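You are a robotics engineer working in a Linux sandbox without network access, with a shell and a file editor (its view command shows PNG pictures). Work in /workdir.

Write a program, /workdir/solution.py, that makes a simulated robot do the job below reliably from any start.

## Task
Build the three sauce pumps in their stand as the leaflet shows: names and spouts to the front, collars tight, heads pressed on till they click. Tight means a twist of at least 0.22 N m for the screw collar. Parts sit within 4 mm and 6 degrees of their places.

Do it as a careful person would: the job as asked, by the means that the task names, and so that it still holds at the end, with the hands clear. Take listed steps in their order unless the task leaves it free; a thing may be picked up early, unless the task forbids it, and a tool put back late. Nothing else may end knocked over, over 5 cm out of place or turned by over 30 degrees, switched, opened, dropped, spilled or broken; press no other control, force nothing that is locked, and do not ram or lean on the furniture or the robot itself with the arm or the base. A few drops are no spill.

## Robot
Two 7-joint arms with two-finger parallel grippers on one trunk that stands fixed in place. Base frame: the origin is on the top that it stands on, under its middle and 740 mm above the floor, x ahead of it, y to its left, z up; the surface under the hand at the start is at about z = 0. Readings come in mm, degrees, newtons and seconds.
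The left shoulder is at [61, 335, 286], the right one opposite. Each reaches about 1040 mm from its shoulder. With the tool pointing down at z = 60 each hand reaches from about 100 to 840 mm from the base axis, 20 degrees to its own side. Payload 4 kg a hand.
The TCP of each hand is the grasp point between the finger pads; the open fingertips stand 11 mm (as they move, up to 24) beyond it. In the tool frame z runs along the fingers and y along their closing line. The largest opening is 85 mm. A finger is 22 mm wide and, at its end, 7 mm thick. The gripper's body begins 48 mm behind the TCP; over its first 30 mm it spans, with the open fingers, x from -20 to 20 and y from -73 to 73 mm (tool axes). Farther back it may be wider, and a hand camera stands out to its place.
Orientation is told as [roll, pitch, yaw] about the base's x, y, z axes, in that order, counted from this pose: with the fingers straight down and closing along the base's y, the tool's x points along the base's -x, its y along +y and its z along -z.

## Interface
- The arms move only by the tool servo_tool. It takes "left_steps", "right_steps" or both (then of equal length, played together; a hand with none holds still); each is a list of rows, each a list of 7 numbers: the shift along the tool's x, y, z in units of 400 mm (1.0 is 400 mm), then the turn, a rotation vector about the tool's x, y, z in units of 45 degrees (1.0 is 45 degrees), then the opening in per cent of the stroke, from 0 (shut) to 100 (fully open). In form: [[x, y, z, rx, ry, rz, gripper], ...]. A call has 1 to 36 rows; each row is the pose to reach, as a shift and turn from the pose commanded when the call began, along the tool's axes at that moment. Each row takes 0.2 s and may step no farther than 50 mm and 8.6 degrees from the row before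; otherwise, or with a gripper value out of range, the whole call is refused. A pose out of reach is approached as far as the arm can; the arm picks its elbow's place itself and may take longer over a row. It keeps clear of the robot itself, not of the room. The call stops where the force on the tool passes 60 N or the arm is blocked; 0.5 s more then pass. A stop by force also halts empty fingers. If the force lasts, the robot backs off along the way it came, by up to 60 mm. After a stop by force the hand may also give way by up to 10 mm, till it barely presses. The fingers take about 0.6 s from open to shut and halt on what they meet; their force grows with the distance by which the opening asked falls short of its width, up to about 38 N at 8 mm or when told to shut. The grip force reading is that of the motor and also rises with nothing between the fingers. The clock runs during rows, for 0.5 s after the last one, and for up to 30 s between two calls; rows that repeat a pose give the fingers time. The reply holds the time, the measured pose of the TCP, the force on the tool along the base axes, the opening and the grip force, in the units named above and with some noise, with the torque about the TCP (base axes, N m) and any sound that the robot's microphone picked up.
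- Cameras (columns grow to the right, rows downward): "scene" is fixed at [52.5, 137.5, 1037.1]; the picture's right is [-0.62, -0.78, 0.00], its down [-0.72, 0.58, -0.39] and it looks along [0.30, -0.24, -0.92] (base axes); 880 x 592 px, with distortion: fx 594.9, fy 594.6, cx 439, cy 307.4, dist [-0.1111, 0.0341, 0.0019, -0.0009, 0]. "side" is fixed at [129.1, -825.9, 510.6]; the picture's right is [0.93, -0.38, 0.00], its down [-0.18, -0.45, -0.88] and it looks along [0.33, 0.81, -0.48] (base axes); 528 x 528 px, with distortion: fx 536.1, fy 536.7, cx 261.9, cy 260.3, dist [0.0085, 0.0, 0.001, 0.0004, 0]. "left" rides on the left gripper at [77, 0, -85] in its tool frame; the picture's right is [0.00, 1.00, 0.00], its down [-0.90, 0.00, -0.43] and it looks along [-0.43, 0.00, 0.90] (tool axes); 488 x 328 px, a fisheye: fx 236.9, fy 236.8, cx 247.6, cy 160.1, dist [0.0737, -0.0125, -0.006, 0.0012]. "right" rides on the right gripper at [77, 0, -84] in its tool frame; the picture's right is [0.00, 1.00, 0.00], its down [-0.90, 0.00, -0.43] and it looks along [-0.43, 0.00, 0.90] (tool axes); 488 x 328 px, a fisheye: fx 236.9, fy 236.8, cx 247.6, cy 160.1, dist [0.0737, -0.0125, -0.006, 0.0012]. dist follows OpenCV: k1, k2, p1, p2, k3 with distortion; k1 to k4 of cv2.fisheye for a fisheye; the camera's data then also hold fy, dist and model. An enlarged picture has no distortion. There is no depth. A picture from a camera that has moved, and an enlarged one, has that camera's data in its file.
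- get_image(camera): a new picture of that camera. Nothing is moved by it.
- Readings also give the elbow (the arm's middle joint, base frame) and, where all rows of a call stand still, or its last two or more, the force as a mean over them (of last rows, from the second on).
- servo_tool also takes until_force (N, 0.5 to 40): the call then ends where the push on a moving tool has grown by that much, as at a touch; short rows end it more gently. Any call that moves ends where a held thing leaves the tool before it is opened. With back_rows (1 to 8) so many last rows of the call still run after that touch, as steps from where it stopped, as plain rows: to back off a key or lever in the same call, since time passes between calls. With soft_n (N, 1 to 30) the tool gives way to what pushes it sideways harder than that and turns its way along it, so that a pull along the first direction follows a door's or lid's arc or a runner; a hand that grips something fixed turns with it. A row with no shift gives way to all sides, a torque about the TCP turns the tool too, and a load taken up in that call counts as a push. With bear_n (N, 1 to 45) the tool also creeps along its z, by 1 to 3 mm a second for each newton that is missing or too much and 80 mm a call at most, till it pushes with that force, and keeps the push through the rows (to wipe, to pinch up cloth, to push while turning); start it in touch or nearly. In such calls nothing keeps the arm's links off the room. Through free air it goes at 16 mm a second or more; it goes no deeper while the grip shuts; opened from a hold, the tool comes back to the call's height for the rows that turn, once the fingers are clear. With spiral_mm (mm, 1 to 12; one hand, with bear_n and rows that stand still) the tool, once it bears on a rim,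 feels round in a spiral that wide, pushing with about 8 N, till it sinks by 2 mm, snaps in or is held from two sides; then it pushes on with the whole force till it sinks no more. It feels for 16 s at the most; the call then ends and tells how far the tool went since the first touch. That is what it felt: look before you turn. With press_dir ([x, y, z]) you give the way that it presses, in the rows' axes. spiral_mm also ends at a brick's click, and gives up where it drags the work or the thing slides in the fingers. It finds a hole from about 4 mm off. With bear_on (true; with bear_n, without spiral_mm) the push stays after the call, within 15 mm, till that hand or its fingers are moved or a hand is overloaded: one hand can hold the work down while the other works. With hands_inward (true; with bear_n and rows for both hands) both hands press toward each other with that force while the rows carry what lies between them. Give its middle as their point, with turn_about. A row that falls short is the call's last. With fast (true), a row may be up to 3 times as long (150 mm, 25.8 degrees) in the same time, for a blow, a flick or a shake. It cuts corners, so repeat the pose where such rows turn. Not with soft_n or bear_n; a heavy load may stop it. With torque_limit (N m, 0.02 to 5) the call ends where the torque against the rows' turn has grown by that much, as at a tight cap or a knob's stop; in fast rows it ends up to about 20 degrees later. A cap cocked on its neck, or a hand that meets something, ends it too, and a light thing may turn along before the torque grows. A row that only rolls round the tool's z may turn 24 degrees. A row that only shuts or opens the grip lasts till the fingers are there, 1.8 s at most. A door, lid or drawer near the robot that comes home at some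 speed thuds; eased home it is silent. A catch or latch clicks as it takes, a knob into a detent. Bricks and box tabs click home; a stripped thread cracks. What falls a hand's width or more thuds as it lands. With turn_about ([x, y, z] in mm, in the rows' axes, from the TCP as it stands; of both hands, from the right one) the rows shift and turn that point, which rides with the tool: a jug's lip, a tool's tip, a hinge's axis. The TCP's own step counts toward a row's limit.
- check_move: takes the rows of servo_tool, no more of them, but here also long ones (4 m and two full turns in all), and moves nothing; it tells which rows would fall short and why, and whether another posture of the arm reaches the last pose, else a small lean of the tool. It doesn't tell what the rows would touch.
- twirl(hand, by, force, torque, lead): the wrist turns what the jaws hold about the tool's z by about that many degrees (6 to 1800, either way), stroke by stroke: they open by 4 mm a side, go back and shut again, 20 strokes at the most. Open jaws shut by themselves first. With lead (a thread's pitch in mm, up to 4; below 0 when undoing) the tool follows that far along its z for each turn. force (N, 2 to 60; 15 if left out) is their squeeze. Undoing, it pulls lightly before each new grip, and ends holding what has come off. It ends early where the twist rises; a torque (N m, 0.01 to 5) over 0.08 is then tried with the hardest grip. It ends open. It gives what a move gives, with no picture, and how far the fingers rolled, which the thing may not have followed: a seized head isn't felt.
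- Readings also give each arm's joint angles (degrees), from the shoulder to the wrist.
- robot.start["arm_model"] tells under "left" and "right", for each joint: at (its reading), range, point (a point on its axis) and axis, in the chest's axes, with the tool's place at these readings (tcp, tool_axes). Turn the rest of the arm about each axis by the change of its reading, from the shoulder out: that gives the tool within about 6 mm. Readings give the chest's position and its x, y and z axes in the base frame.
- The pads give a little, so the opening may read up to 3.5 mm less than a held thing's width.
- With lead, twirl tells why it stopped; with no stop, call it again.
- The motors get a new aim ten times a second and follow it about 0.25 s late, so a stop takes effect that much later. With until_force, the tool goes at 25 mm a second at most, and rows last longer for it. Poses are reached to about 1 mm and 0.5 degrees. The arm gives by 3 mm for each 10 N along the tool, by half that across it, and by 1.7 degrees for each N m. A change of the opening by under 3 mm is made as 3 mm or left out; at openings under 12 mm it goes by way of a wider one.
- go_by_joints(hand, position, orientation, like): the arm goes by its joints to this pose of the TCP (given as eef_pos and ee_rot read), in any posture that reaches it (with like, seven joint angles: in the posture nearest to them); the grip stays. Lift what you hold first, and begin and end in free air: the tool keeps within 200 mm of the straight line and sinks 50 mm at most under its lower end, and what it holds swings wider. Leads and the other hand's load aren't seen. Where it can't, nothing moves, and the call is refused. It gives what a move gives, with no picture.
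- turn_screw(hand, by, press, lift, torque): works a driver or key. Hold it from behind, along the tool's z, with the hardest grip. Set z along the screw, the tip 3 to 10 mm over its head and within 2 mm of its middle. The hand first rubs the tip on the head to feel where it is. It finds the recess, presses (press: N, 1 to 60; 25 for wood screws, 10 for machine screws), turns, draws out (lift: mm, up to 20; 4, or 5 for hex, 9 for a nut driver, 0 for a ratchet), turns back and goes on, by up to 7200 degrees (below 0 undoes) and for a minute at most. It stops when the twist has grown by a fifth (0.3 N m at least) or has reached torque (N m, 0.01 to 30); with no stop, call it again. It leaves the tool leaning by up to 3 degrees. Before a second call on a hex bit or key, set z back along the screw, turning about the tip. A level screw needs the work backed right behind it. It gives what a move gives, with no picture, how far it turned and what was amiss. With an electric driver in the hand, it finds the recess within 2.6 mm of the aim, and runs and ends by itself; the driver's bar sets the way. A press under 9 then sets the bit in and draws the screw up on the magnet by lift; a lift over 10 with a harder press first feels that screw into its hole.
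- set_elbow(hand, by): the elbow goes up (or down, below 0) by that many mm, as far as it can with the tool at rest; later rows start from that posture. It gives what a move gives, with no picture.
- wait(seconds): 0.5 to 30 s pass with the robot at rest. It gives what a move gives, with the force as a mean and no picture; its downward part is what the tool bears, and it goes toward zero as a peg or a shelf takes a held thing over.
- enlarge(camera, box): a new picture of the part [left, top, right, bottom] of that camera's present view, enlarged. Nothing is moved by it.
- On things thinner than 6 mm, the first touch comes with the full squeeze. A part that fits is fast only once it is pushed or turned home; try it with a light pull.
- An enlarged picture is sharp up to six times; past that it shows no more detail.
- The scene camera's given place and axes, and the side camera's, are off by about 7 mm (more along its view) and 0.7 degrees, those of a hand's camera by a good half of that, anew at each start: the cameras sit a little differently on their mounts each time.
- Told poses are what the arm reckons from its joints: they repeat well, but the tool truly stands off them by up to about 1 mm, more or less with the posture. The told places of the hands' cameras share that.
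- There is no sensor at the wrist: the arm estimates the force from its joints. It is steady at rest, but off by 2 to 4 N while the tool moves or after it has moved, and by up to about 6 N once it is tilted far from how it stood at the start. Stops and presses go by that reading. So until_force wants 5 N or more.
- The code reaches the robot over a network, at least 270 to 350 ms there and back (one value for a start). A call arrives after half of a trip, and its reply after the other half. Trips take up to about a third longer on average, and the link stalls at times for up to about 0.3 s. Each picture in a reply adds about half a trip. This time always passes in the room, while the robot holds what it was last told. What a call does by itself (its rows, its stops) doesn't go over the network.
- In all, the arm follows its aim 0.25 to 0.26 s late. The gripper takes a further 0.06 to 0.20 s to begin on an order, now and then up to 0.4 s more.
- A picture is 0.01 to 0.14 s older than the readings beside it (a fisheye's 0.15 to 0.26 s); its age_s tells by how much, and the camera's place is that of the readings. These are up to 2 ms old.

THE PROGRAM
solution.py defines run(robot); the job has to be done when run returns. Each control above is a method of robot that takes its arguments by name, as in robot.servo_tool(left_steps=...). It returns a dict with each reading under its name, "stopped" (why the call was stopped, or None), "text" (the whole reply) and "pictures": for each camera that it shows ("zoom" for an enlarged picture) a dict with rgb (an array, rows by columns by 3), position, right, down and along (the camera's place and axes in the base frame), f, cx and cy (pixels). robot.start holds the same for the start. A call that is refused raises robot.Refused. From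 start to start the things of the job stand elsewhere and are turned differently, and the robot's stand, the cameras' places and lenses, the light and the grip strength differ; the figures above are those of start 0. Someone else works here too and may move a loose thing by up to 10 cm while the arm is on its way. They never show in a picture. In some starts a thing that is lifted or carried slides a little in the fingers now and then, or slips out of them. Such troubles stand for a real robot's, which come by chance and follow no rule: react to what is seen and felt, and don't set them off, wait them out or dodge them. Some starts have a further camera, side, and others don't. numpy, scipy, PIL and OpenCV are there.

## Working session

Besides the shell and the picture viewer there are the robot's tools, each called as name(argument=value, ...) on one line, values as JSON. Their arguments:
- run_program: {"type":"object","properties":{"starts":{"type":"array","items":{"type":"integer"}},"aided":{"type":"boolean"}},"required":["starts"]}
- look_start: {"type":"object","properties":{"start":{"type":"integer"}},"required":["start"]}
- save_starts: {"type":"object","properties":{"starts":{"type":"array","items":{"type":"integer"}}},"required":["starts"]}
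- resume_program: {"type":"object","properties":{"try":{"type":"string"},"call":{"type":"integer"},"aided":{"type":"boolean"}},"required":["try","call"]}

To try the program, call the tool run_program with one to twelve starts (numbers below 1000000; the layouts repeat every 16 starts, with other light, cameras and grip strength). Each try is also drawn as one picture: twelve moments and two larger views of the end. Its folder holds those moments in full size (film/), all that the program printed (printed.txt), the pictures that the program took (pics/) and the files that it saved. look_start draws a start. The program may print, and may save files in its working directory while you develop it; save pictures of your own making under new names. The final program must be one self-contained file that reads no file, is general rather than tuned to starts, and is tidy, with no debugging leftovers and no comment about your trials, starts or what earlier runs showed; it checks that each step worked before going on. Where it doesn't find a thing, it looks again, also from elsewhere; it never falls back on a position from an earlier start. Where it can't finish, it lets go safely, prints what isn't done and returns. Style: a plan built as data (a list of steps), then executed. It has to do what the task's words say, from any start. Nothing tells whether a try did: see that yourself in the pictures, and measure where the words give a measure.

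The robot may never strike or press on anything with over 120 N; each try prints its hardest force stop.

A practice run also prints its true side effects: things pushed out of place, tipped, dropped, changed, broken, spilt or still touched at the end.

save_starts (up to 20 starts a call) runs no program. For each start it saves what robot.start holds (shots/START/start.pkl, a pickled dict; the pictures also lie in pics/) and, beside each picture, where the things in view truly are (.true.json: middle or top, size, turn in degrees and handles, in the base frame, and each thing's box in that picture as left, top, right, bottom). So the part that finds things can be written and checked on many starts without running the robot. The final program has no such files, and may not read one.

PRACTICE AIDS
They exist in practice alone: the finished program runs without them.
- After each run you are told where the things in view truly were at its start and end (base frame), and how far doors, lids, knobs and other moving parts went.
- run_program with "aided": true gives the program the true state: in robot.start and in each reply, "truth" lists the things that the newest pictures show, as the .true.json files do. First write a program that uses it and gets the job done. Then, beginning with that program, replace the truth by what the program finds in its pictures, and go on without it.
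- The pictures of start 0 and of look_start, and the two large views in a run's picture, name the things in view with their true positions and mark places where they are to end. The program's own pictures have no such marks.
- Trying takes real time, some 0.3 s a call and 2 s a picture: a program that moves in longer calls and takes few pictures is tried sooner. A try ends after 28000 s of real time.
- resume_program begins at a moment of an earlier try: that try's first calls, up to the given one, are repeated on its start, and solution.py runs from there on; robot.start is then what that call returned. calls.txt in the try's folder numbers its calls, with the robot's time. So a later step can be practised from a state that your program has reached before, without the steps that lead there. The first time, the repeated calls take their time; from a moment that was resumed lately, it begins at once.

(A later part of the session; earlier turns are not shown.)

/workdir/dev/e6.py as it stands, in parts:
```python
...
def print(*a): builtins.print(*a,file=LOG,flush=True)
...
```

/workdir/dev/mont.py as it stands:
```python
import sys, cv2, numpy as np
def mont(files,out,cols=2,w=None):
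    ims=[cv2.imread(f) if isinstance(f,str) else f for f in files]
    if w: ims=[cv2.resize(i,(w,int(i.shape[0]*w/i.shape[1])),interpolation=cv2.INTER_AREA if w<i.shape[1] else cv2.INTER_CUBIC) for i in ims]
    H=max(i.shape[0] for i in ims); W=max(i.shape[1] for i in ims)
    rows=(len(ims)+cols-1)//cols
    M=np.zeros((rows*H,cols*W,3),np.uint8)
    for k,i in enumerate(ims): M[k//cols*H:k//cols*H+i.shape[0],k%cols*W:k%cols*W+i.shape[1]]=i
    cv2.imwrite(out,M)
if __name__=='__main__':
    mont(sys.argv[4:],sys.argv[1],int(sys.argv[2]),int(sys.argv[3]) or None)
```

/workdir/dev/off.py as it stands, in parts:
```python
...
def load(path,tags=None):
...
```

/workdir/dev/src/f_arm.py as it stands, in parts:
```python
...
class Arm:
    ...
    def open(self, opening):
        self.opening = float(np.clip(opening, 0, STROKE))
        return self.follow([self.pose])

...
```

run_program(starts=[16,17,19,20,22,23,24,25,28,30], aided=true)

```text
start 16: the program ran to its end; ended at 102 s after 63 calls; force stops 0; side effects: none; picture: runs/012_start16/film.png
truly, at the start (base frame, mm): pump stand middle [452.0, -25.0, 13.0], turned -90.0 degrees; steak crock middle [512.0, 288.0, 39.0], turned 87.0 degrees; pump barrel middle [637.0, -300.0, 45.0], turned 135.0 degrees; pump plunger middle [263.0, -255.0, 30.0], turned -103.0 degrees; chili crock middle [494.0, 170.0, 39.0], turned 82.0 degrees; pump barrel middle [214.0, -397.0, 45.0], turned -54.0 degrees; pump plunger middle [327.0, -270.0, 30.0], turned -103.0 degrees; mustard crock middle [424.0, 379.0, 39.0], turned -153.0 degrees; pump barrel middle [554.0, -322.0, 45.0], turned -178.0 degrees; pump plunger middle [391.0, -286.0, 30.0], turned -103.0 degrees; drip pan middle [180.0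, -39.0, 9.0], turned -121.0 degrees; screw collar middle [394.0, 187.0, 9.0], turned 70.0 degrees; pump head middle [325.0, -140.0, 11.0], turned -86.0 degrees; screw collar middle [255.0, 160.0, 9.0], turned -68.0 degrees; pump head middle [401.0, -202.0, 11.0], turned -88.0 degrees; screw collar middle [308.0, 319.0, 9.0], turned -147.0 degrees
truly, at the end (base frame, mm): pump stand middle [452.0, -25.0, 13.0], turned -90.0 degrees; steak crock middle [512.0, 288.0, 39.0], turned 87.0 degrees; pump barrel middle [637.0, -300.0, 45.0], turned 135.0 degrees; pump plunger middle [263.0, -255.0, 30.0], turned -103.0 degrees; chili crock middle [494.0, 170.0, 39.0], turned 82.0 degrees; pump barrel middle [214.0, -397.0, 45.0], turned -54.0 degrees; pump plunger middle [327.0, -270.0, 30.0], turned -103.0 degrees; mustard crock middle [424.0, 379.0, 39.0], turned -153.0 degrees; pump barrel middle [554.0, -322.0, 45.0], turned -178.0 degrees; pump plunger middle [391.0, -286.0, 30.0], turned -103.0 degrees; drip pan middle [180.0, -39.0, 9.0], turned -121.0 degrees; screw collar middle [394.0, 187.0, 9.0], turned 70.0 degrees; pump head middle [325.0, -140.0, 11.0], turned -86.0 degrees; screw collar middle [255.0, 160.0, 9.0], turned -68.0 degrees; pump head middle [401.0, -202.0, 11.0], turned -88.0 degrees; screw collar middle [308.0, 319.0, 9.0], turned -147.0 degrees

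start 17: the program crashed; ended at 23 s after 14 calls; force stops 0; side effects: none; picture: runs/012_start17/film.png
truly, at the start (base frame, mm): pump stand middle [414.0, -355.0, 13.0], turned 90.0 degrees; steak crock middle [472.0, -163.0, 39.0], turned -30.0 degrees; pump barrel middle [201.0, -782.0, 45.0], turned 117.0 degrees; pump plunger middle [359.0, -695.0, 30.0], turned -90.0 degrees; chili crock middle [615.0, -105.0, 39.0], turned -2.0 degrees; pump barrel middle [560.0, -684.0, 45.0], turned -79.0 degrees; pump plunger middle [425.0, -695.0, 30.0], turned -90.0 degrees; mustard crock middle [480.0, -37.0, 39.0], turned 7.0 degrees; pump barrel middle [245.0, -626.0, 45.0], turned -131.0 degrees; pump plunger middle [491.0, -694.0, 30.0], turned -90.0 degrees; drip pan middle [145.0, -463.0, 9.0], turned -155.0 degrees; screw collar middle [384.0, -125.0, 9.0], turned -73.0 degrees; pump head middle [320.0, -555.0, 11.0], turned 164.0 degrees; screw collar middle [304.0, -247.0, 9.0], turned 88.0 degrees; pump head middle [400.0, -574.0, 11.0], turned -108.0 degrees; screw collar middle [228.0, -148.0, 9.0], turned -53.0 degrees
truly, at the end (base frame, mm): pump stand middle [414.0, -355.0, 13.0], turned 90.0 degrees; steak crock middle [472.0, -163.0, 39.0], turned -30.0 degrees; pump barrel middle [201.0, -782.0, 45.0], turned 117.0 degrees; pump plunger middle [359.0, -695.0, 30.0], turned -90.0 degrees; chili crock middle [615.0, -105.0, 39.0], turned -2.0 degrees; pump barrel middle [560.0, -684.0, 45.0], turned -79.0 degrees; pump plunger middle [425.0, -695.0, 30.0], turned -90.0 degrees; mustard crock middle [480.0, -37.0, 39.0], turned 7.0 degrees; pump barrel middle [245.0, -626.0, 45.0], turned -131.0 degrees; pump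 plunger middle [491.0, -694.0, 30.0], turned -90.0 degrees; drip pan middle [145.0, -463.0, 9.0], turned -155.0 degrees; screw collar middle [384.0, -125.0, 9.0], turned -73.0 degrees; pump head middle [320.0, -555.0, 11.0], turned 164.0 degrees; screw collar middle [304.0, -247.0, 9.0], turned 88.0 degrees; pump head middle [400.0, -574.0, 11.0], turned -108.0 degrees; screw collar middle [228.0, -148.0, 9.0], turned -53.0 degrees
Traceback (most recent call last):
  File "solution.py", line 637, in run
    L.travel(around('left',65,330,320),blind)
    ~~~~~~~~^^^^^^^^^^^^^^^^^^^^^^^^^^^^^^^^^
  File "solution.py", line 567, in travel
    raise Setback(f"the {self.side} arm finds no clear way")
<run_path>.Setback: the left arm finds no clear way

start 19: the program ran to its end; ended at 96 s after 60 calls; force stops 0; side effects: none; picture: runs/012_start19/film.png
truly, at the start (base frame, mm): pump stand middle [399.0, -124.0, 13.0], turned -90.0 degrees; steak crock middle [192.0, 3.0, 39.0], turned -95.0 degrees; pump barrel middle [252.0, -459.0, 45.0], turned 115.0 degrees; pump plunger middle [390.0, -359.0, 30.0], turned -89.0 degrees; chili crock middle [544.0, 230.0, 39.0], turned -72.0 degrees; pump barrel middle [563.0, -434.0, 45.0], turned -23.0 degrees; pump plunger middle [456.0, -358.0, 30.0], turned -89.0 degrees; mustard crock middle [173.0, 101.0, 39.0], turned -131.0 degrees; pump barrel middle [208.0, -384.0, 45.0], turned 9.0 degrees; pump plunger middle [522.0, -357.0, 30.0], turned -89.0 degrees; drip pan middle [151.0, -205.0, 9.0], turned 20.0 degrees; screw collar middle [434.0, 81.0, 9.0], turned -110.0 degrees; pump head middle [237.0, -304.0, 11.0], turned -106.0 degrees; screw collar middle [274.0, 4.0, 9.0], turned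 -74.0 degrees; pump head middle [388.0, -291.0, 11.0], turned -91.0 degrees; screw collar middle [422.0, 236.0, 9.0], turned -143.0 degrees
truly, at the end (base frame, mm): pump stand middle [399.0, -124.0, 13.0], turned -90.0 degrees; steak crock middle [192.0, 3.0, 39.0], turned -95.0 degrees; pump barrel middle [252.0, -459.0, 45.0], turned 115.0 degrees; pump plunger middle [390.0, -359.0, 30.0], turned -89.0 degrees; chili crock middle [544.0, 230.0, 39.0], turned -72.0 degrees; pump barrel middle [563.0, -434.0, 45.0], turned -23.0 degrees; pump plunger middle [456.0, -358.0, 30.0], turned -89.0 degrees; mustard crock middle [173.0, 101.0, 39.0], turned -131.0 degrees; pump barrel middle [208.0, -384.0, 45.0], turned 9.0 degrees; pump plunger middle [522.0, -357.0, 30.0], turned -89.0 degrees; drip pan middle [151.0, -205.0, 9.0], turned 20.0 degrees; screw collar middle [434.0, 81.0, 9.0], turned -110.0 degrees; pump head middle [237.0, -304.0, 11.0], turned -106.0 degrees; screw collar middle [274.0, 4.0, 9.0], turned -74.0 degrees; pump head middle [388.0, -291.0, 11.0], turned -91.0 degrees; screw collar middle [422.0, 236.0, 9.0], turned -143.0 degrees

start 20: the program ran to its end; ended at 96 s after 74 calls; force stops 0; side effects: none; picture: runs/012_start20/film.png
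truly, at the start (base frame, mm): pump stand middle [380.0, -45.0, 13.0], turned -97.0 degrees; steak crock middle [437.0, 248.0, 39.0], turned 113.0 degrees; pump barrel middle [148.0, -401.0, 45.0], turned 137.0 degrees; pump plunger middle [285.0, -328.0, 30.0], turned -86.0 degrees; chili crock middle [122.0, -71.0, 39.0], turned -173.0 degrees; pump barrel middle [438.0, -429.0, 47.0], turned 10.0 degrees; pump plunger middle [350.0, -323.0, 30.0], turned -86.0 degrees; mustard crock middle [552.0, 278.0, 39.0], turned 170.0 degrees; pump barrel middle [233.0, -387.0, 45.0], turned 71.0 degrees; pump plunger middle [416.0, -318.0, 30.0], turned -86.0 degrees; drip pan middle [222.0, -53.0, 9.0], turned -100.0 degrees; screw collar middle [411.0, 163.0, 9.0], turned -107.0 degrees; pump head middle [186.0, -220.0, 11.0], turned -81.0 degrees; screw collar middle [115.0, 47.0, 9.0], turned -165.0 degrees; pump head middle [295.0, -258.0, 11.0], turned -94.0 degrees; screw collar middle [297.0, 202.0, 9.0], turned -122.0 degrees
truly, at the end (base frame, mm): pump stand middle [380.0, -45.0, 13.0], turned -97.0 degrees; steak crock middle [437.0, 248.0, 39.0], turned 113.0 degrees; pump barrel middle [148.0, -401.0, 45.0], turned 137.0 degrees; pump plunger middle [285.0, -328.0, 30.0], turned -86.0 degrees; chili crock middle [122.0, -71.0, 39.0], turned -173.0 degrees; pump barrel middle [438.0, -429.0, 47.0], turned 10.0 degrees; pump plunger middle [350.0, -323.0, 30.0], turned -86.0 degrees; mustard crock middle [552.0, 278.0, 39.0], turned 170.0 degrees; pump barrel middle [233.0, -387.0, 45.0], turned 71.0 degrees; pump plunger middle [416.0, -318.0, 30.0], turned -86.0 degrees; drip pan middle [222.0, -53.0, 9.0], turned -100.0 degrees; screw collar middle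 [411.0, 163.0, 9.0], turned -107.0 degrees; pump head middle [186.0, -220.0, 11.0], turned -81.0 degrees; screw collar middle [115.0, 47.0, 9.0], turned -165.0 degrees; pump head middle [295.0, -258.0, 11.0], turned -94.0 degrees; screw collar middle [297.0, 202.0, 9.0], turned -122.0 degrees

start 22: the program ran to its end; ended at 102 s after 64 calls; force stops 0; side effects: none; picture: runs/012_start22/film.png
truly, at the start (base frame, mm): pump stand middle [448.0, 30.0, 13.0], turned -92.0 degrees; steak crock middle [491.0, 289.0, 39.0], turned -29.0 degrees; pump barrel middle [287.0, -300.0, 45.0], turned -29.0 degrees; pump plunger middle [390.0, -270.0, 30.0], turned -92.0 degrees; chili crock middle [151.0, 79.0, 39.0], turned 88.0 degrees; pump barrel middle [669.0, -284.0, 45.0], turned -138.0 degrees; pump plunger middle [456.0, -273.0, 30.0], turned -92.0 degrees; mustard crock middle [194.0, 314.0, 39.0], turned 122.0 degrees; pump barrel middle [169.0, -363.0, 45.0], turned -33.0 degrees; pump plunger middle [522.0, -275.0, 30.0], turned -92.0 degrees; drip pan middle [268.0, 26.0, 9.0], turned -69.0 degrees; screw collar middle [378.0, 300.0, 9.0], turned -83.0 degrees; pump head middle [244.0, -169.0, 11.0], turned -100.0 degrees; screw collar middle [404.0, 214.0, 9.0], turned -78.0 degrees; pump head middle [380.0, -151.0, 11.0], turned -99.0 degrees; screw collar middle [293.0, 234.0, 9.0], turned -92.0 degrees
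truly, at the end (base frame, mm): pump stand middle [448.0, 30.0, 13.0], turned -92.0 degrees; steak crock middle [491.0, 289.0, 39.0], turned -29.0 degrees; pump barrel middle [287.0, -300.0, 45.0], turned -29.0 degrees; pump plunger middle [390.0, -270.0, 30.0], turned -92.0 degrees; chili crock middle [151.0, 79.0, 39.0], turned 88.0 degrees; pump barrel middle [669.0, -284.0, 45.0], turned -138.0 degrees; pump plunger middle [456.0, -273.0, 30.0], turned -92.0 degrees; mustard crock middle [194.0, 314.0, 39.0], turned 122.0 degrees; pump barrel middle [169.0, -363.0, 45.0], turned -33.0 degrees; pump plunger middle [522.0, -275.0, 30.0], turned -92.0 degrees; drip pan middle [268.0, 26.0, 9.0], turned -69.0 degrees; screw collar middle [378.0, 300.0, 9.0], turned -83.0 degrees; pump head middle [244.0, -169.0, 11.0], turned -100.0 degrees; screw collar middle [404.0, 214.0, 9.0], turned -78.0 degrees; pump head middle [380.0, -151.0, 11.0], turned -99.0 degrees; screw collar middle [293.0, 234.0, 9.0], turned -92.0 degrees

start 23: the program ran to its end; ended at 64 s after 47 calls; force stops 0; side effects: none; picture: runs/012_start23/film.png
truly, at the start (base frame, mm): pump stand middle [376.0, -459.0, 13.0], turned -89.0 degrees; steak crock middle [466.0, -113.0, 39.0], turned 70.0 degrees; pump barrel middle [137.0, -446.0, 45.0], turned 2.0 degrees; pump plunger middle [289.0, -733.0, 30.0], turned -92.0 degrees; chili crock middle [333.0, -274.0, 39.0], turned -79.0 degrees; pump barrel middle [198.0, -773.0, 45.0], turned 55.0 degrees; pump plunger middle [355.0, -735.0, 30.0], turned -92.0 degrees; mustard crock middle [427.0, -250.0, 39.0], turned -54.0 degrees; pump barrel middle [519.0, -807.0, 45.0], turned -27.0 degrees; pump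 plunger middle [421.0, -737.0, 30.0], turned -92.0 degrees; drip pan middle [231.0, -481.0, 9.0], turned -87.0 degrees; screw collar middle [332.0, -139.0, 9.0], turned -102.0 degrees; pump head middle [221.0, -660.0, 11.0], turned -107.0 degrees; screw collar middle [226.0, -243.0, 9.0], turned -96.0 degrees; pump head middle [328.0, -639.0, 11.0], turned -73.0 degrees; screw collar middle [141.0, -228.0, 9.0], turned -66.0 degrees
truly, at the end (base frame, mm): pump stand middle [376.0, -459.0, 13.0], turned -89.0 degrees; steak crock middle [466.0, -113.0, 39.0], turned 70.0 degrees; pump barrel middle [137.0, -446.0, 45.0], turned 2.0 degrees; pump plunger middle [289.0, -733.0, 30.0], turned -92.0 degrees; chili crock middle [333.0, -274.0, 39.0], turned -79.0 degrees; pump barrel middle [198.0, -773.0, 45.0], turned 55.0 degrees; pump plunger middle [355.0, -735.0, 30.0], turned -92.0 degrees; mustard crock middle [427.0, -250.0, 39.0], turned -54.0 degrees; pump barrel middle [519.0, -807.0, 45.0], turned -27.0 degrees; pump plunger middle [421.0, -737.0, 30.0], turned -92.0 degrees; drip pan middle [231.0, -481.0, 9.0], turned -87.0 degrees; screw collar middle [332.0, -139.0, 9.0], turned -102.0 degrees; pump head middle [221.0, -660.0, 11.0], turned -107.0 degrees; screw collar middle [226.0, -243.0, 9.0], turned -96.0 degrees; pump head middle [328.0, -639.0, 11.0], turned -73.0 degrees; screw collar middle [141.0, -228.0, 9.0], turned -66.0 degrees

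start 24: the program ran to its end; ended at 65 s after 47 calls; force stops 0; side effects: none; picture: runs/012_start24/film.png
truly, at the start (base frame, mm): pump stand middle [415.0, -524.0, 13.0], turned -90.0 degrees; steak crock middle [542.0, -153.0, 39.0], turned 96.0 degrees; pump barrel middle [266.0, -864.0, 45.0], turned 65.0 degrees; pump plunger middle [396.0, -793.0, 30.0], turned -89.0 degrees; chili crock middle [157.0, -394.0, 39.0], turned -80.0 degrees; pump barrel middle [209.0, -708.0, 45.0], turned 63.0 degrees; pump plunger middle [462.0, -792.0, 30.0], turned -89.0 degrees; mustard crock middle [469.0, -321.0, 39.0], turned -53.0 degrees; pump barrel middle [330.0, -905.0, 45.0], turned 14.0 degrees; pump plunger middle [528.0, -791.0, 30.0], turned -89.0 degrees; drip pan middle [208.0, -546.0, 9.0], turned -134.0 degrees; screw collar middle [338.0, -292.0, 9.0], turned -180.0 degrees; pump head middle [324.0, -758.0, 11.0], turned -1.0 degrees; screw collar middle [304.0, -369.0, 9.0], turned 86.0 degrees; pump head middle [407.0, -712.0, 11.0], turned 62.0 degrees; screw collar middle [337.0, -189.0, 9.0], turned 63.0 degrees
truly, at the end (base frame, mm): pump stand middle [415.0, -524.0, 13.0], turned -90.0 degrees; steak crock middle [542.0, -153.0, 39.0], turned 96.0 degrees; pump barrel middle [266.0, -864.0, 45.0], turned 65.0 degrees; pump plunger middle [396.0, -793.0, 30.0], turned -89.0 degrees; chili crock middle [157.0, -394.0, 39.0], turned -80.0 degrees; pump barrel middle [209.0, -708.0, 45.0], turned 63.0 degrees; pump plunger middle [462.0, -792.0, 30.0], turned -89.0 degrees; mustard crock middle [469.0, -321.0, 39.0], turned -53.0 degrees; pump barrel middle [330.0, -905.0, 45.0], turned 14.0 degrees; pump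 plunger middle [528.0, -791.0, 30.0], turned -89.0 degrees; drip pan middle [208.0, -546.0, 9.0], turned -134.0 degrees; screw collar middle [338.0, -292.0, 9.0], turned -180.0 degrees; pump head middle [324.0, -758.0, 11.0], turned -1.0 degrees; screw collar middle [304.0, -369.0, 9.0], turned 86.0 degrees; pump head middle [407.0, -712.0, 11.0], turned 62.0 degrees; screw collar middle [337.0, -189.0, 9.0], turned 63.0 degrees

start 25: the program ran to its end; ended at 68 s after 48 calls; force stops 0; side effects: none; picture: runs/012_start25/film.png
truly, at the start (base frame, mm): pump stand middle [455.0, -472.0, 13.0], turned -90.0 degrees; steak crock middle [567.0, -68.0, 39.0], turned -115.0 degrees; pump barrel middle [127.0, -656.0, 45.0], turned -28.0 degrees; pump plunger middle [322.0, -701.0, 30.0], turned -92.0 degrees; chili crock middle [450.0, -243.0, 39.0], turned -86.0 degrees; pump barrel middle [599.0, -759.0, 45.0], turned 24.0 degrees; pump plunger middle [388.0, -704.0, 30.0], turned -92.0 degrees; mustard crock middle [563.0, -180.0, 39.0], turned -156.0 degrees; pump barrel middle [518.0, -749.0, 45.0], turned -159.0 degrees; pump plunger middle [454.0, -706.0, 30.0], turned -92.0 degrees; drip pan middle [216.0, -473.0, 9.0], turned 32.0 degrees; screw collar middle [384.0, -106.0, 9.0], turned -117.0 degrees; pump head middle [237.0, -651.0, 11.0], turned -115.0 degrees; screw collar middle [333.0, -277.0, 9.0], turned 108.0 degrees; pump head middle [372.0, -640.0, 11.0], turned -94.0 degrees; screw collar middle [191.0, -242.0, 9.0], turned -102.0 degrees
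truly, at the end (base frame, mm): pump stand middle [455.0, -472.0, 13.0], turned -90.0 degrees; steak crock middle [567.0, -68.0, 39.0], turned -115.0 degrees; pump barrel middle [127.0, -656.0, 45.0], turned -28.0 degrees; pump plunger middle [322.0, -701.0, 30.0], turned -92.0 degrees; chili crock middle [450.0, -243.0, 39.0], turned -86.0 degrees; pump barrel middle [599.0, -759.0, 45.0], turned 24.0 degrees; pump plunger middle [388.0, -704.0, 30.0], turned -92.0 degrees; mustard crock middle [563.0, -180.0, 39.0], turned -156.0 degrees; pump barrel middle [518.0, -749.0, 45.0], turned -159.0 degrees; pump plunger middle [454.0, -706.0, 30.0], turned -92.0 degrees; drip pan middle [216.0, -473.0, 9.0], turned 32.0 degrees; screw collar middle [384.0, -106.0, 9.0], turned -117.0 degrees; pump head middle [237.0, -651.0, 11.0], turned -115.0 degrees; screw collar middle [333.0, -277.0, 9.0], turned 108.0 degrees; pump head middle [372.0, -640.0, 11.0], turned -94.0 degrees; screw collar middle [191.0, -242.0, 9.0], turned -102.0 degrees

start 28: the program ran to its end; ended at 102 s after 63 calls; force stops 0; side effects: none; picture: runs/012_start28/film.png
truly, at the start (base frame, mm): pump stand middle [404.0, -123.0, 13.0], turned -91.0 degrees; steak crock middle [471.0, 214.0, 39.0], turned -117.0 degrees; pump barrel middle [204.0, -170.0, 45.0], turned -77.0 degrees; pump plunger middle [386.0, -391.0, 30.0], turned -84.0 degrees; chili crock middle [178.0, -36.0, 39.0], turned -11.0 degrees; pump barrel middle [544.0, -511.0, 45.0], turned -72.0 degrees; pump plunger middle [451.0, -384.0, 30.0], turned -84.0 degrees; mustard crock middle [590.0, 202.0, 39.0], turned 23.0 degrees; pump barrel middle [214.0, -427.0, 45.0], turned -156.0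 degrees; pump plunger middle [517.0, -376.0, 30.0], turned -84.0 degrees; drip pan middle [288.0, -106.0, 9.0], turned -92.0 degrees; screw collar middle [413.0, 102.0, 9.0], turned 113.0 degrees; pump head middle [236.0, -285.0, 11.0], turned -114.0 degrees; screw collar middle [236.0, 80.0, 9.0], turned -93.0 degrees; pump head middle [380.0, -294.0, 11.0], turned -92.0 degrees; screw collar middle [320.0, 127.0, 9.0], turned 56.0 degrees
truly, at the end (base frame, mm): pump stand middle [404.0, -123.0, 13.0], turned -91.0 degrees; steak crock middle [471.0, 214.0, 39.0], turned -117.0 degrees; pump barrel middle [204.0, -170.0, 45.0], turned -77.0 degrees; pump plunger middle [386.0, -391.0, 30.0], turned -84.0 degrees; chili crock middle [178.0, -36.0, 39.0], turned -11.0 degrees; pump barrel middle [544.0, -511.0, 45.0], turned -72.0 degrees; pump plunger middle [451.0, -384.0, 30.0], turned -84.0 degrees; mustard crock middle [590.0, 202.0, 39.0], turned 23.0 degrees; pump barrel middle [214.0, -427.0, 45.0], turned -156.0 degrees; pump plunger middle [517.0, -376.0, 30.0], turned -84.0 degrees; drip pan middle [288.0, -106.0, 9.0], turned -92.0 degrees; screw collar middle [413.0, 102.0, 9.0], turned 113.0 degrees; pump head middle [236.0, -285.0, 11.0], turned -114.0 degrees; screw collar middle [236.0, 80.0, 9.0], turned -93.0 degrees; pump head middle [380.0, -294.0, 11.0], turned -92.0 degrees; screw collar middle [320.0, 127.0, 9.0], turned 56.0 degrees

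start 30: the program ran to its end; ended at 63 s after 46 calls; force stops 0; side effects: none; picture: runs/012_start30/film.png
truly, at the start (base frame, mm): pump stand middle [394.0, -519.0, 13.0], turned -94.0 degrees; steak crock middle [604.0, -147.0, 39.0], turned 10.0 degrees; pump barrel middle [237.0, -868.0, 45.0], turned -32.0 degrees; pump plunger middle [385.0, -776.0, 30.0], turned -87.0 degrees; chili crock middle [234.0, -172.0, 39.0], turned -105.0 degrees; pump barrel middle [302.0, -817.0, 45.0], turned 92.0 degrees; pump plunger middle [451.0, -773.0, 30.0], turned -87.0 degrees; mustard crock middle [473.0, -263.0, 39.0], turned -56.0 degrees; pump barrel middle [213.0, -733.0, 45.0], turned 129.0 degrees; pump plunger middle [517.0, -769.0, 30.0], turned -87.0 degrees; drip pan middle [190.0, -526.0, 9.0], turned -119.0 degrees; screw collar middle [387.0, -225.0, 9.0], turned -94.0 degrees; pump head middle [307.0, -706.0, 11.0], turned -103.0 degrees; screw collar middle [297.0, -320.0, 9.0], turned -63.0 degrees; pump head middle [409.0, -695.0, 11.0], turned -88.0 degrees; screw collar middle [222.0, -309.0, 9.0], turned -104.0 degrees
truly, at the end (base frame, mm): pump stand middle [394.0, -519.0, 13.0], turned -94.0 degrees; steak crock middle [604.0, -147.0, 39.0], turned 10.0 degrees; pump barrel middle [237.0, -868.0, 45.0], turned -32.0 degrees; pump plunger middle [385.0, -776.0, 30.0], turned -87.0 degrees; chili crock middle [234.0, -172.0, 39.0], turned -105.0 degrees; pump barrel middle [302.0, -817.0, 45.0], turned 92.0 degrees; pump plunger middle [451.0, -773.0, 30.0], turned -87.0 degrees; mustard crock middle [473.0, -263.0, 39.0], turned -56.0 degrees; pump barrel middle [213.0, -733.0, 45.0], turned 129.0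 degrees; pump plunger middle [517.0, -769.0, 30.0], turned -87.0 degrees; drip pan middle [190.0, -526.0, 9.0], turned -119.0 degrees; screw collar middle [387.0, -225.0, 9.0], turned -94.0 degrees; pump head middle [307.0, -706.0, 11.0], turned -103.0 degrees; screw collar middle [297.0, -320.0, 9.0], turned -63.0 degrees; pump head middle [409.0, -695.0, 11.0], turned -88.0 degrees; screw collar middle [222.0, -309.0, 9.0], turned -104.0 degrees
```

```bash
cd /workdir && cat > dev/t3.py <<'EOF'
exec(open('/workdir/dev/off.py').read())
vs,mounts,tp=load('runs/012_start20/data.pkl',['survey'])
print([round(v.f) for v in vs],[round(v.noise,4) for v in vs])
mont([v.rgb[:,:,::-1].copy() for v in vs[0:4]+vs[8:16]],'v/a.png',4,440)
EOF
python3 dev/t3.py
```

```text
[315, 327, 315, 327, 315, 327, 315, 327, 315, 327, 315, 327, 315, 327, 315, 327, 315, 327] [0.0167, 0.0146, 0.0114, 0.0145, 0.0107, 0.0161, 0.0128, 0.015, 0.0128, 0.0151, 0.0129, 0.0152, 0.0123, 0.0168, 0.014, 0.0171, 0.0162, 0.0175]
```

View /workdir/v/a.png

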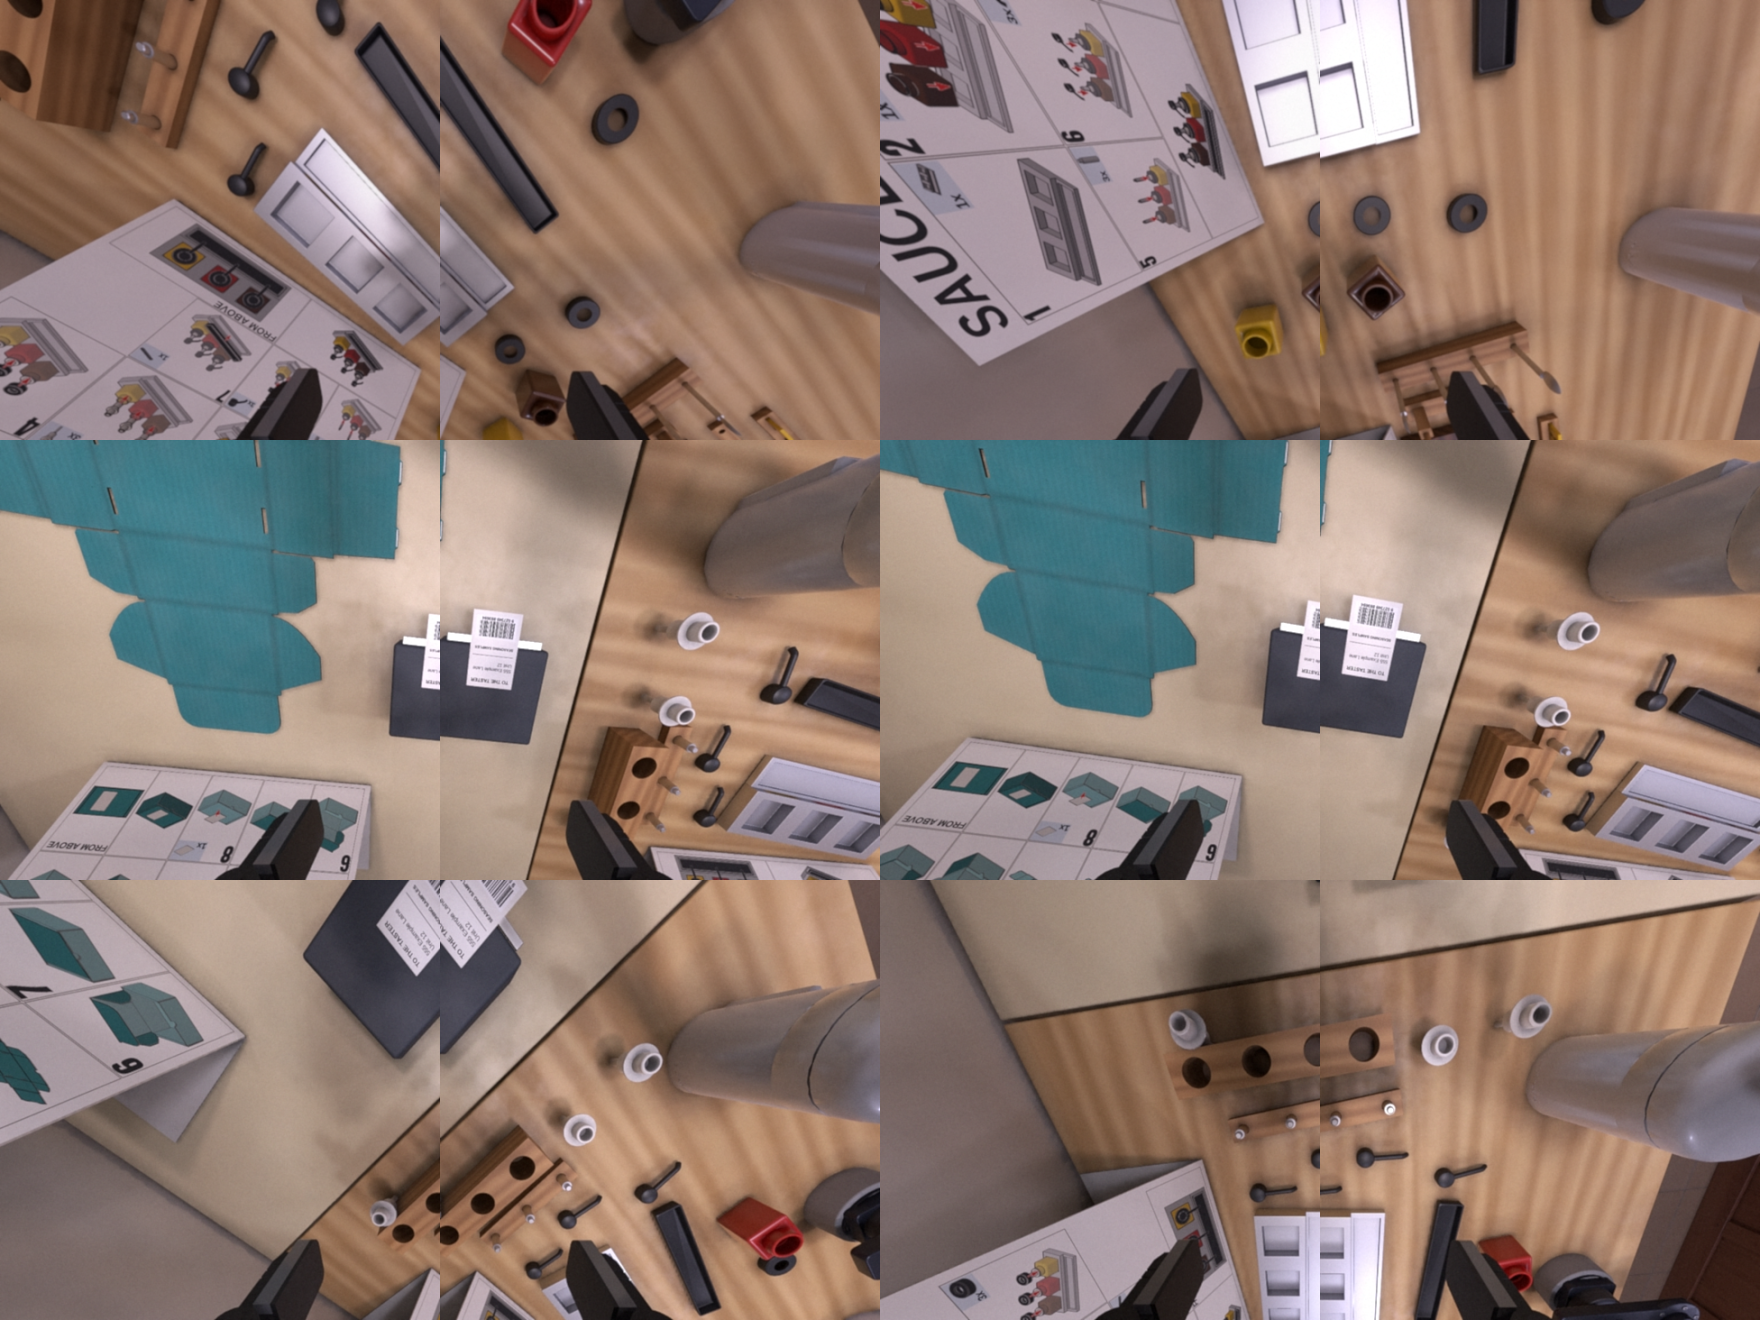

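```bash
cd /workdir && grep -n right runs/012_start20/log.txt | cut -c1-200 | head -30; grep -c . runs/012_start*/log.txt; grep -h -v "servo_tool\|set_elbow" runs/012_start*/log.txt | sort | uniq -c | sort -rn | head; sed -n 1,60p runs/012_start20/calls.txt | cut -c1-220 | sed -n 1,12p
```

```text
2:right servo_tool 1 t 2.3 real 0.8 [ 398.9 -368.3  320.1] [0.  0.  0.2] q [109.7 -38.2  74.6 100.5  36.6  91.  141.9] None
3:right servo_tool 13 t 5.4 real 1.6 [ 231.7 -633.5  320.1] [0.  0.  6.5] q [ 73.5 -63.3  52.7  99.1  53.4 117.6 175.4] None
4:right set_elbow {'hand': 'right', 'by': 300} t 6.6 real 1.1 [ 231.7 -633.5  320.1] [-0.1  0.1  6.5] q [ 73.5 -63.3  52.8  99.1  53.4 117.6 175.5] None
5:     ['right hand out of reach, approached as far as the arm can: row 1']
22:right servo_tool 4 t 52.1 real 0.7 [ 230.8 -634.6  319. ] [0.  0.  6.5] q [ 73.4 -63.5  52.8  99.2  53.5 117.6 175.6] None
23:right set_elbow {'hand': 'right', 'by': 300} t 53.3 real 0.5 [ 230.9 -634.6  319.1] [-0.1  0.1  6.5] q [ 73.4 -63.5  52.8  99.2  53.5 117.6 175.6] None
24:     ['right hand out of reach, approached as far as the arm can: row 1']
25:right servo_tool 6 t 55.5 real 0.6 [ 233.8 -633.3  319. ] [-0.1  0.1  6.5] q [ 73.8 -63.3  53.   99.2  53.5 117.4 175.3] None
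26:right set_elbow {'hand': 'right', 'by': 300} t 56.7 real 0.6 [ 233.7 -633.3  318.9] [0.  0.1 6.5] q [ 73.8 -63.3  53.   99.2  53.5 117.4 175.3] None
27:     ['right hand out of reach, approached as far as the arm can: row 1']
28:right servo_tool 10 t 58.9 real 0.7 [ 243.2 -624.1  317.8] [-0.6 -0.4  9.6] q [ 75.6 -63.6  52.  100.3  53.5 117.3 175.3] None
29:right set_elbow {'hand': 'right', 'by': 300} t 60.1 real 0.6 [ 243.  -624.2  317.9] [-0.6 -0.4  9.5] q [ 75.6 -63.7  51.9 100.3  53.5 117.3 175.3] None
30:     ['right hand out of reach, approached as far as the arm can: row 1']
31:right servo_tool 15 t 63.4 real 1.1 [ 324.3 -474.9  316.8] [-0.3  0.1 46.8] q [103.5 -63.6  46.8 106.6  47.8 117.6 175.4] None
32:right set_elbow {'hand': 'right', 'by': 300} t 64.5 real 0.9 [ 324.1 -475.3  316.8] [-0.3  0.  46.7] q [103.4 -63.7  46.7 106.5  47.7 117.6 175.4] None
33:     ['right hand out of reach, approached as far as the arm can: row 1']
34:right servo_tool 15 t 67.8 real 1.2 [ 334.8 -315.5  316.4] [-0.5 -0.1 83.1] q [134.5 -63.5  43.2 110.   44.2 117.4 175.3] None
35:right set_elbow {'hand': 'right', 'by': 300} t 68.9 real 0.5 [ 334.7 -315.8  316.5] [-0.5 -0.1 83. ] q [134.4 -63.5  43.1 110.   44.2 117.4 175.3] None
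36:     ['right hand out of reach, approached as far as the arm can: row 1']
37:right servo_tool 15 t 72.1 real 1.1 [ 277.5 -184.5  315.5] [ -0.6  -0.3 116.6] q [165.  -63.8  40.9 111.9  42.3 117.4 175.3] None
38:right set_elbow {'hand': 'right', 'by': 300} t 73.3 real 0.6 [ 277.6 -184.8  315.5] [ -0.6  -0.4 116.5] q [164.9 -63.8  40.9 111.9  42.3 117.4 175.3] None
39:     ['right hand out of reach, approached as far as the arm can: row 1']
40:right servo_tool 7 t 77.0 real 1.3 [ 361.4 -144.8  149.3] [ 0.4  0.4 96.9] q [163.  -75.1  70.  118.2  66.7 100.1 170.9] None
41:right set_elbow {'hand': 'right', 'by': 300} t 78.5 real 0.7 [ 361.5 -145.   149.8] [ 0.2  0.3 96.9] q [160.3 -67.7  76.6 118.4  64.   90.8 175.4] None
42:     ['right hand out of reach, approached as far as the arm can: row 1']
43:right servo_tool 8 t 80.6 real 0.9 [ 378.5 -140.9  150.1] [  0.1   0.  105.4] q [169.3 -87.6  57.9 115.4  72.4 117.5 175.6] None
44:right set_elbow {'hand': 'right', 'by': 300} t 81.8 real 0.8 [ 378.5 -141.   150.3] [  0.    0.1 105.4] q [169.3 -87.4  58.  115.5  72.4 117.4 175.5] None
45:     ['right hand out of reach, approached as far as the arm can: row 1']
46:right servo_tool 11 t 83.4 real 0.7 [ 377.4 -139.9  149.9] [  0.    0.1 105.4] q [169.5 -87.4  58.1 115.6  72.3 117.3 175.3] None
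47:right set_elbow {'hand': 'right', 'by': 300} t 84.6 real 0.5 [ 377.5 -140.   149.9] [  0.    0.1 105.4] q [169.5 -87.4  58.1 115.6  72.3 117.3 175.3] None
runs/012_start16/log.txt:39
runs/012_start17/log.txt:12
runs/012_start19/log.txt:34
runs/012_start20/log.txt:59
runs/012_start22/log.txt:40
runs/012_start23/log.txt:31
runs/012_start24/log.txt:32
runs/012_start25/log.txt:33
runs/012_start28/log.txt:39
runs/012_start30/log.txt:31
     40      ['right hand out of reach, approached as far as the arm can: row 1']
     17      ['left hand out of reach, approached as far as the arm can: row 1']
      5 skip 150
      5 skip 100
      5 skip -55
      5 skip -150
      5 skip -100
      4 skip 55
1 1.3 s servo_tool
2 2.3 s servo_tool
3 5.4 s servo_tool
4 6.6 s set_elbow
5 8.8 s servo_tool
6 9.3 s enlarge
7 9.8 s enlarge
8 12.4 s servo_tool
9 12.8 s enlarge
10 13.4 s enlarge
11 15.9 s servo_tool
12 16.2 s enlarge
```

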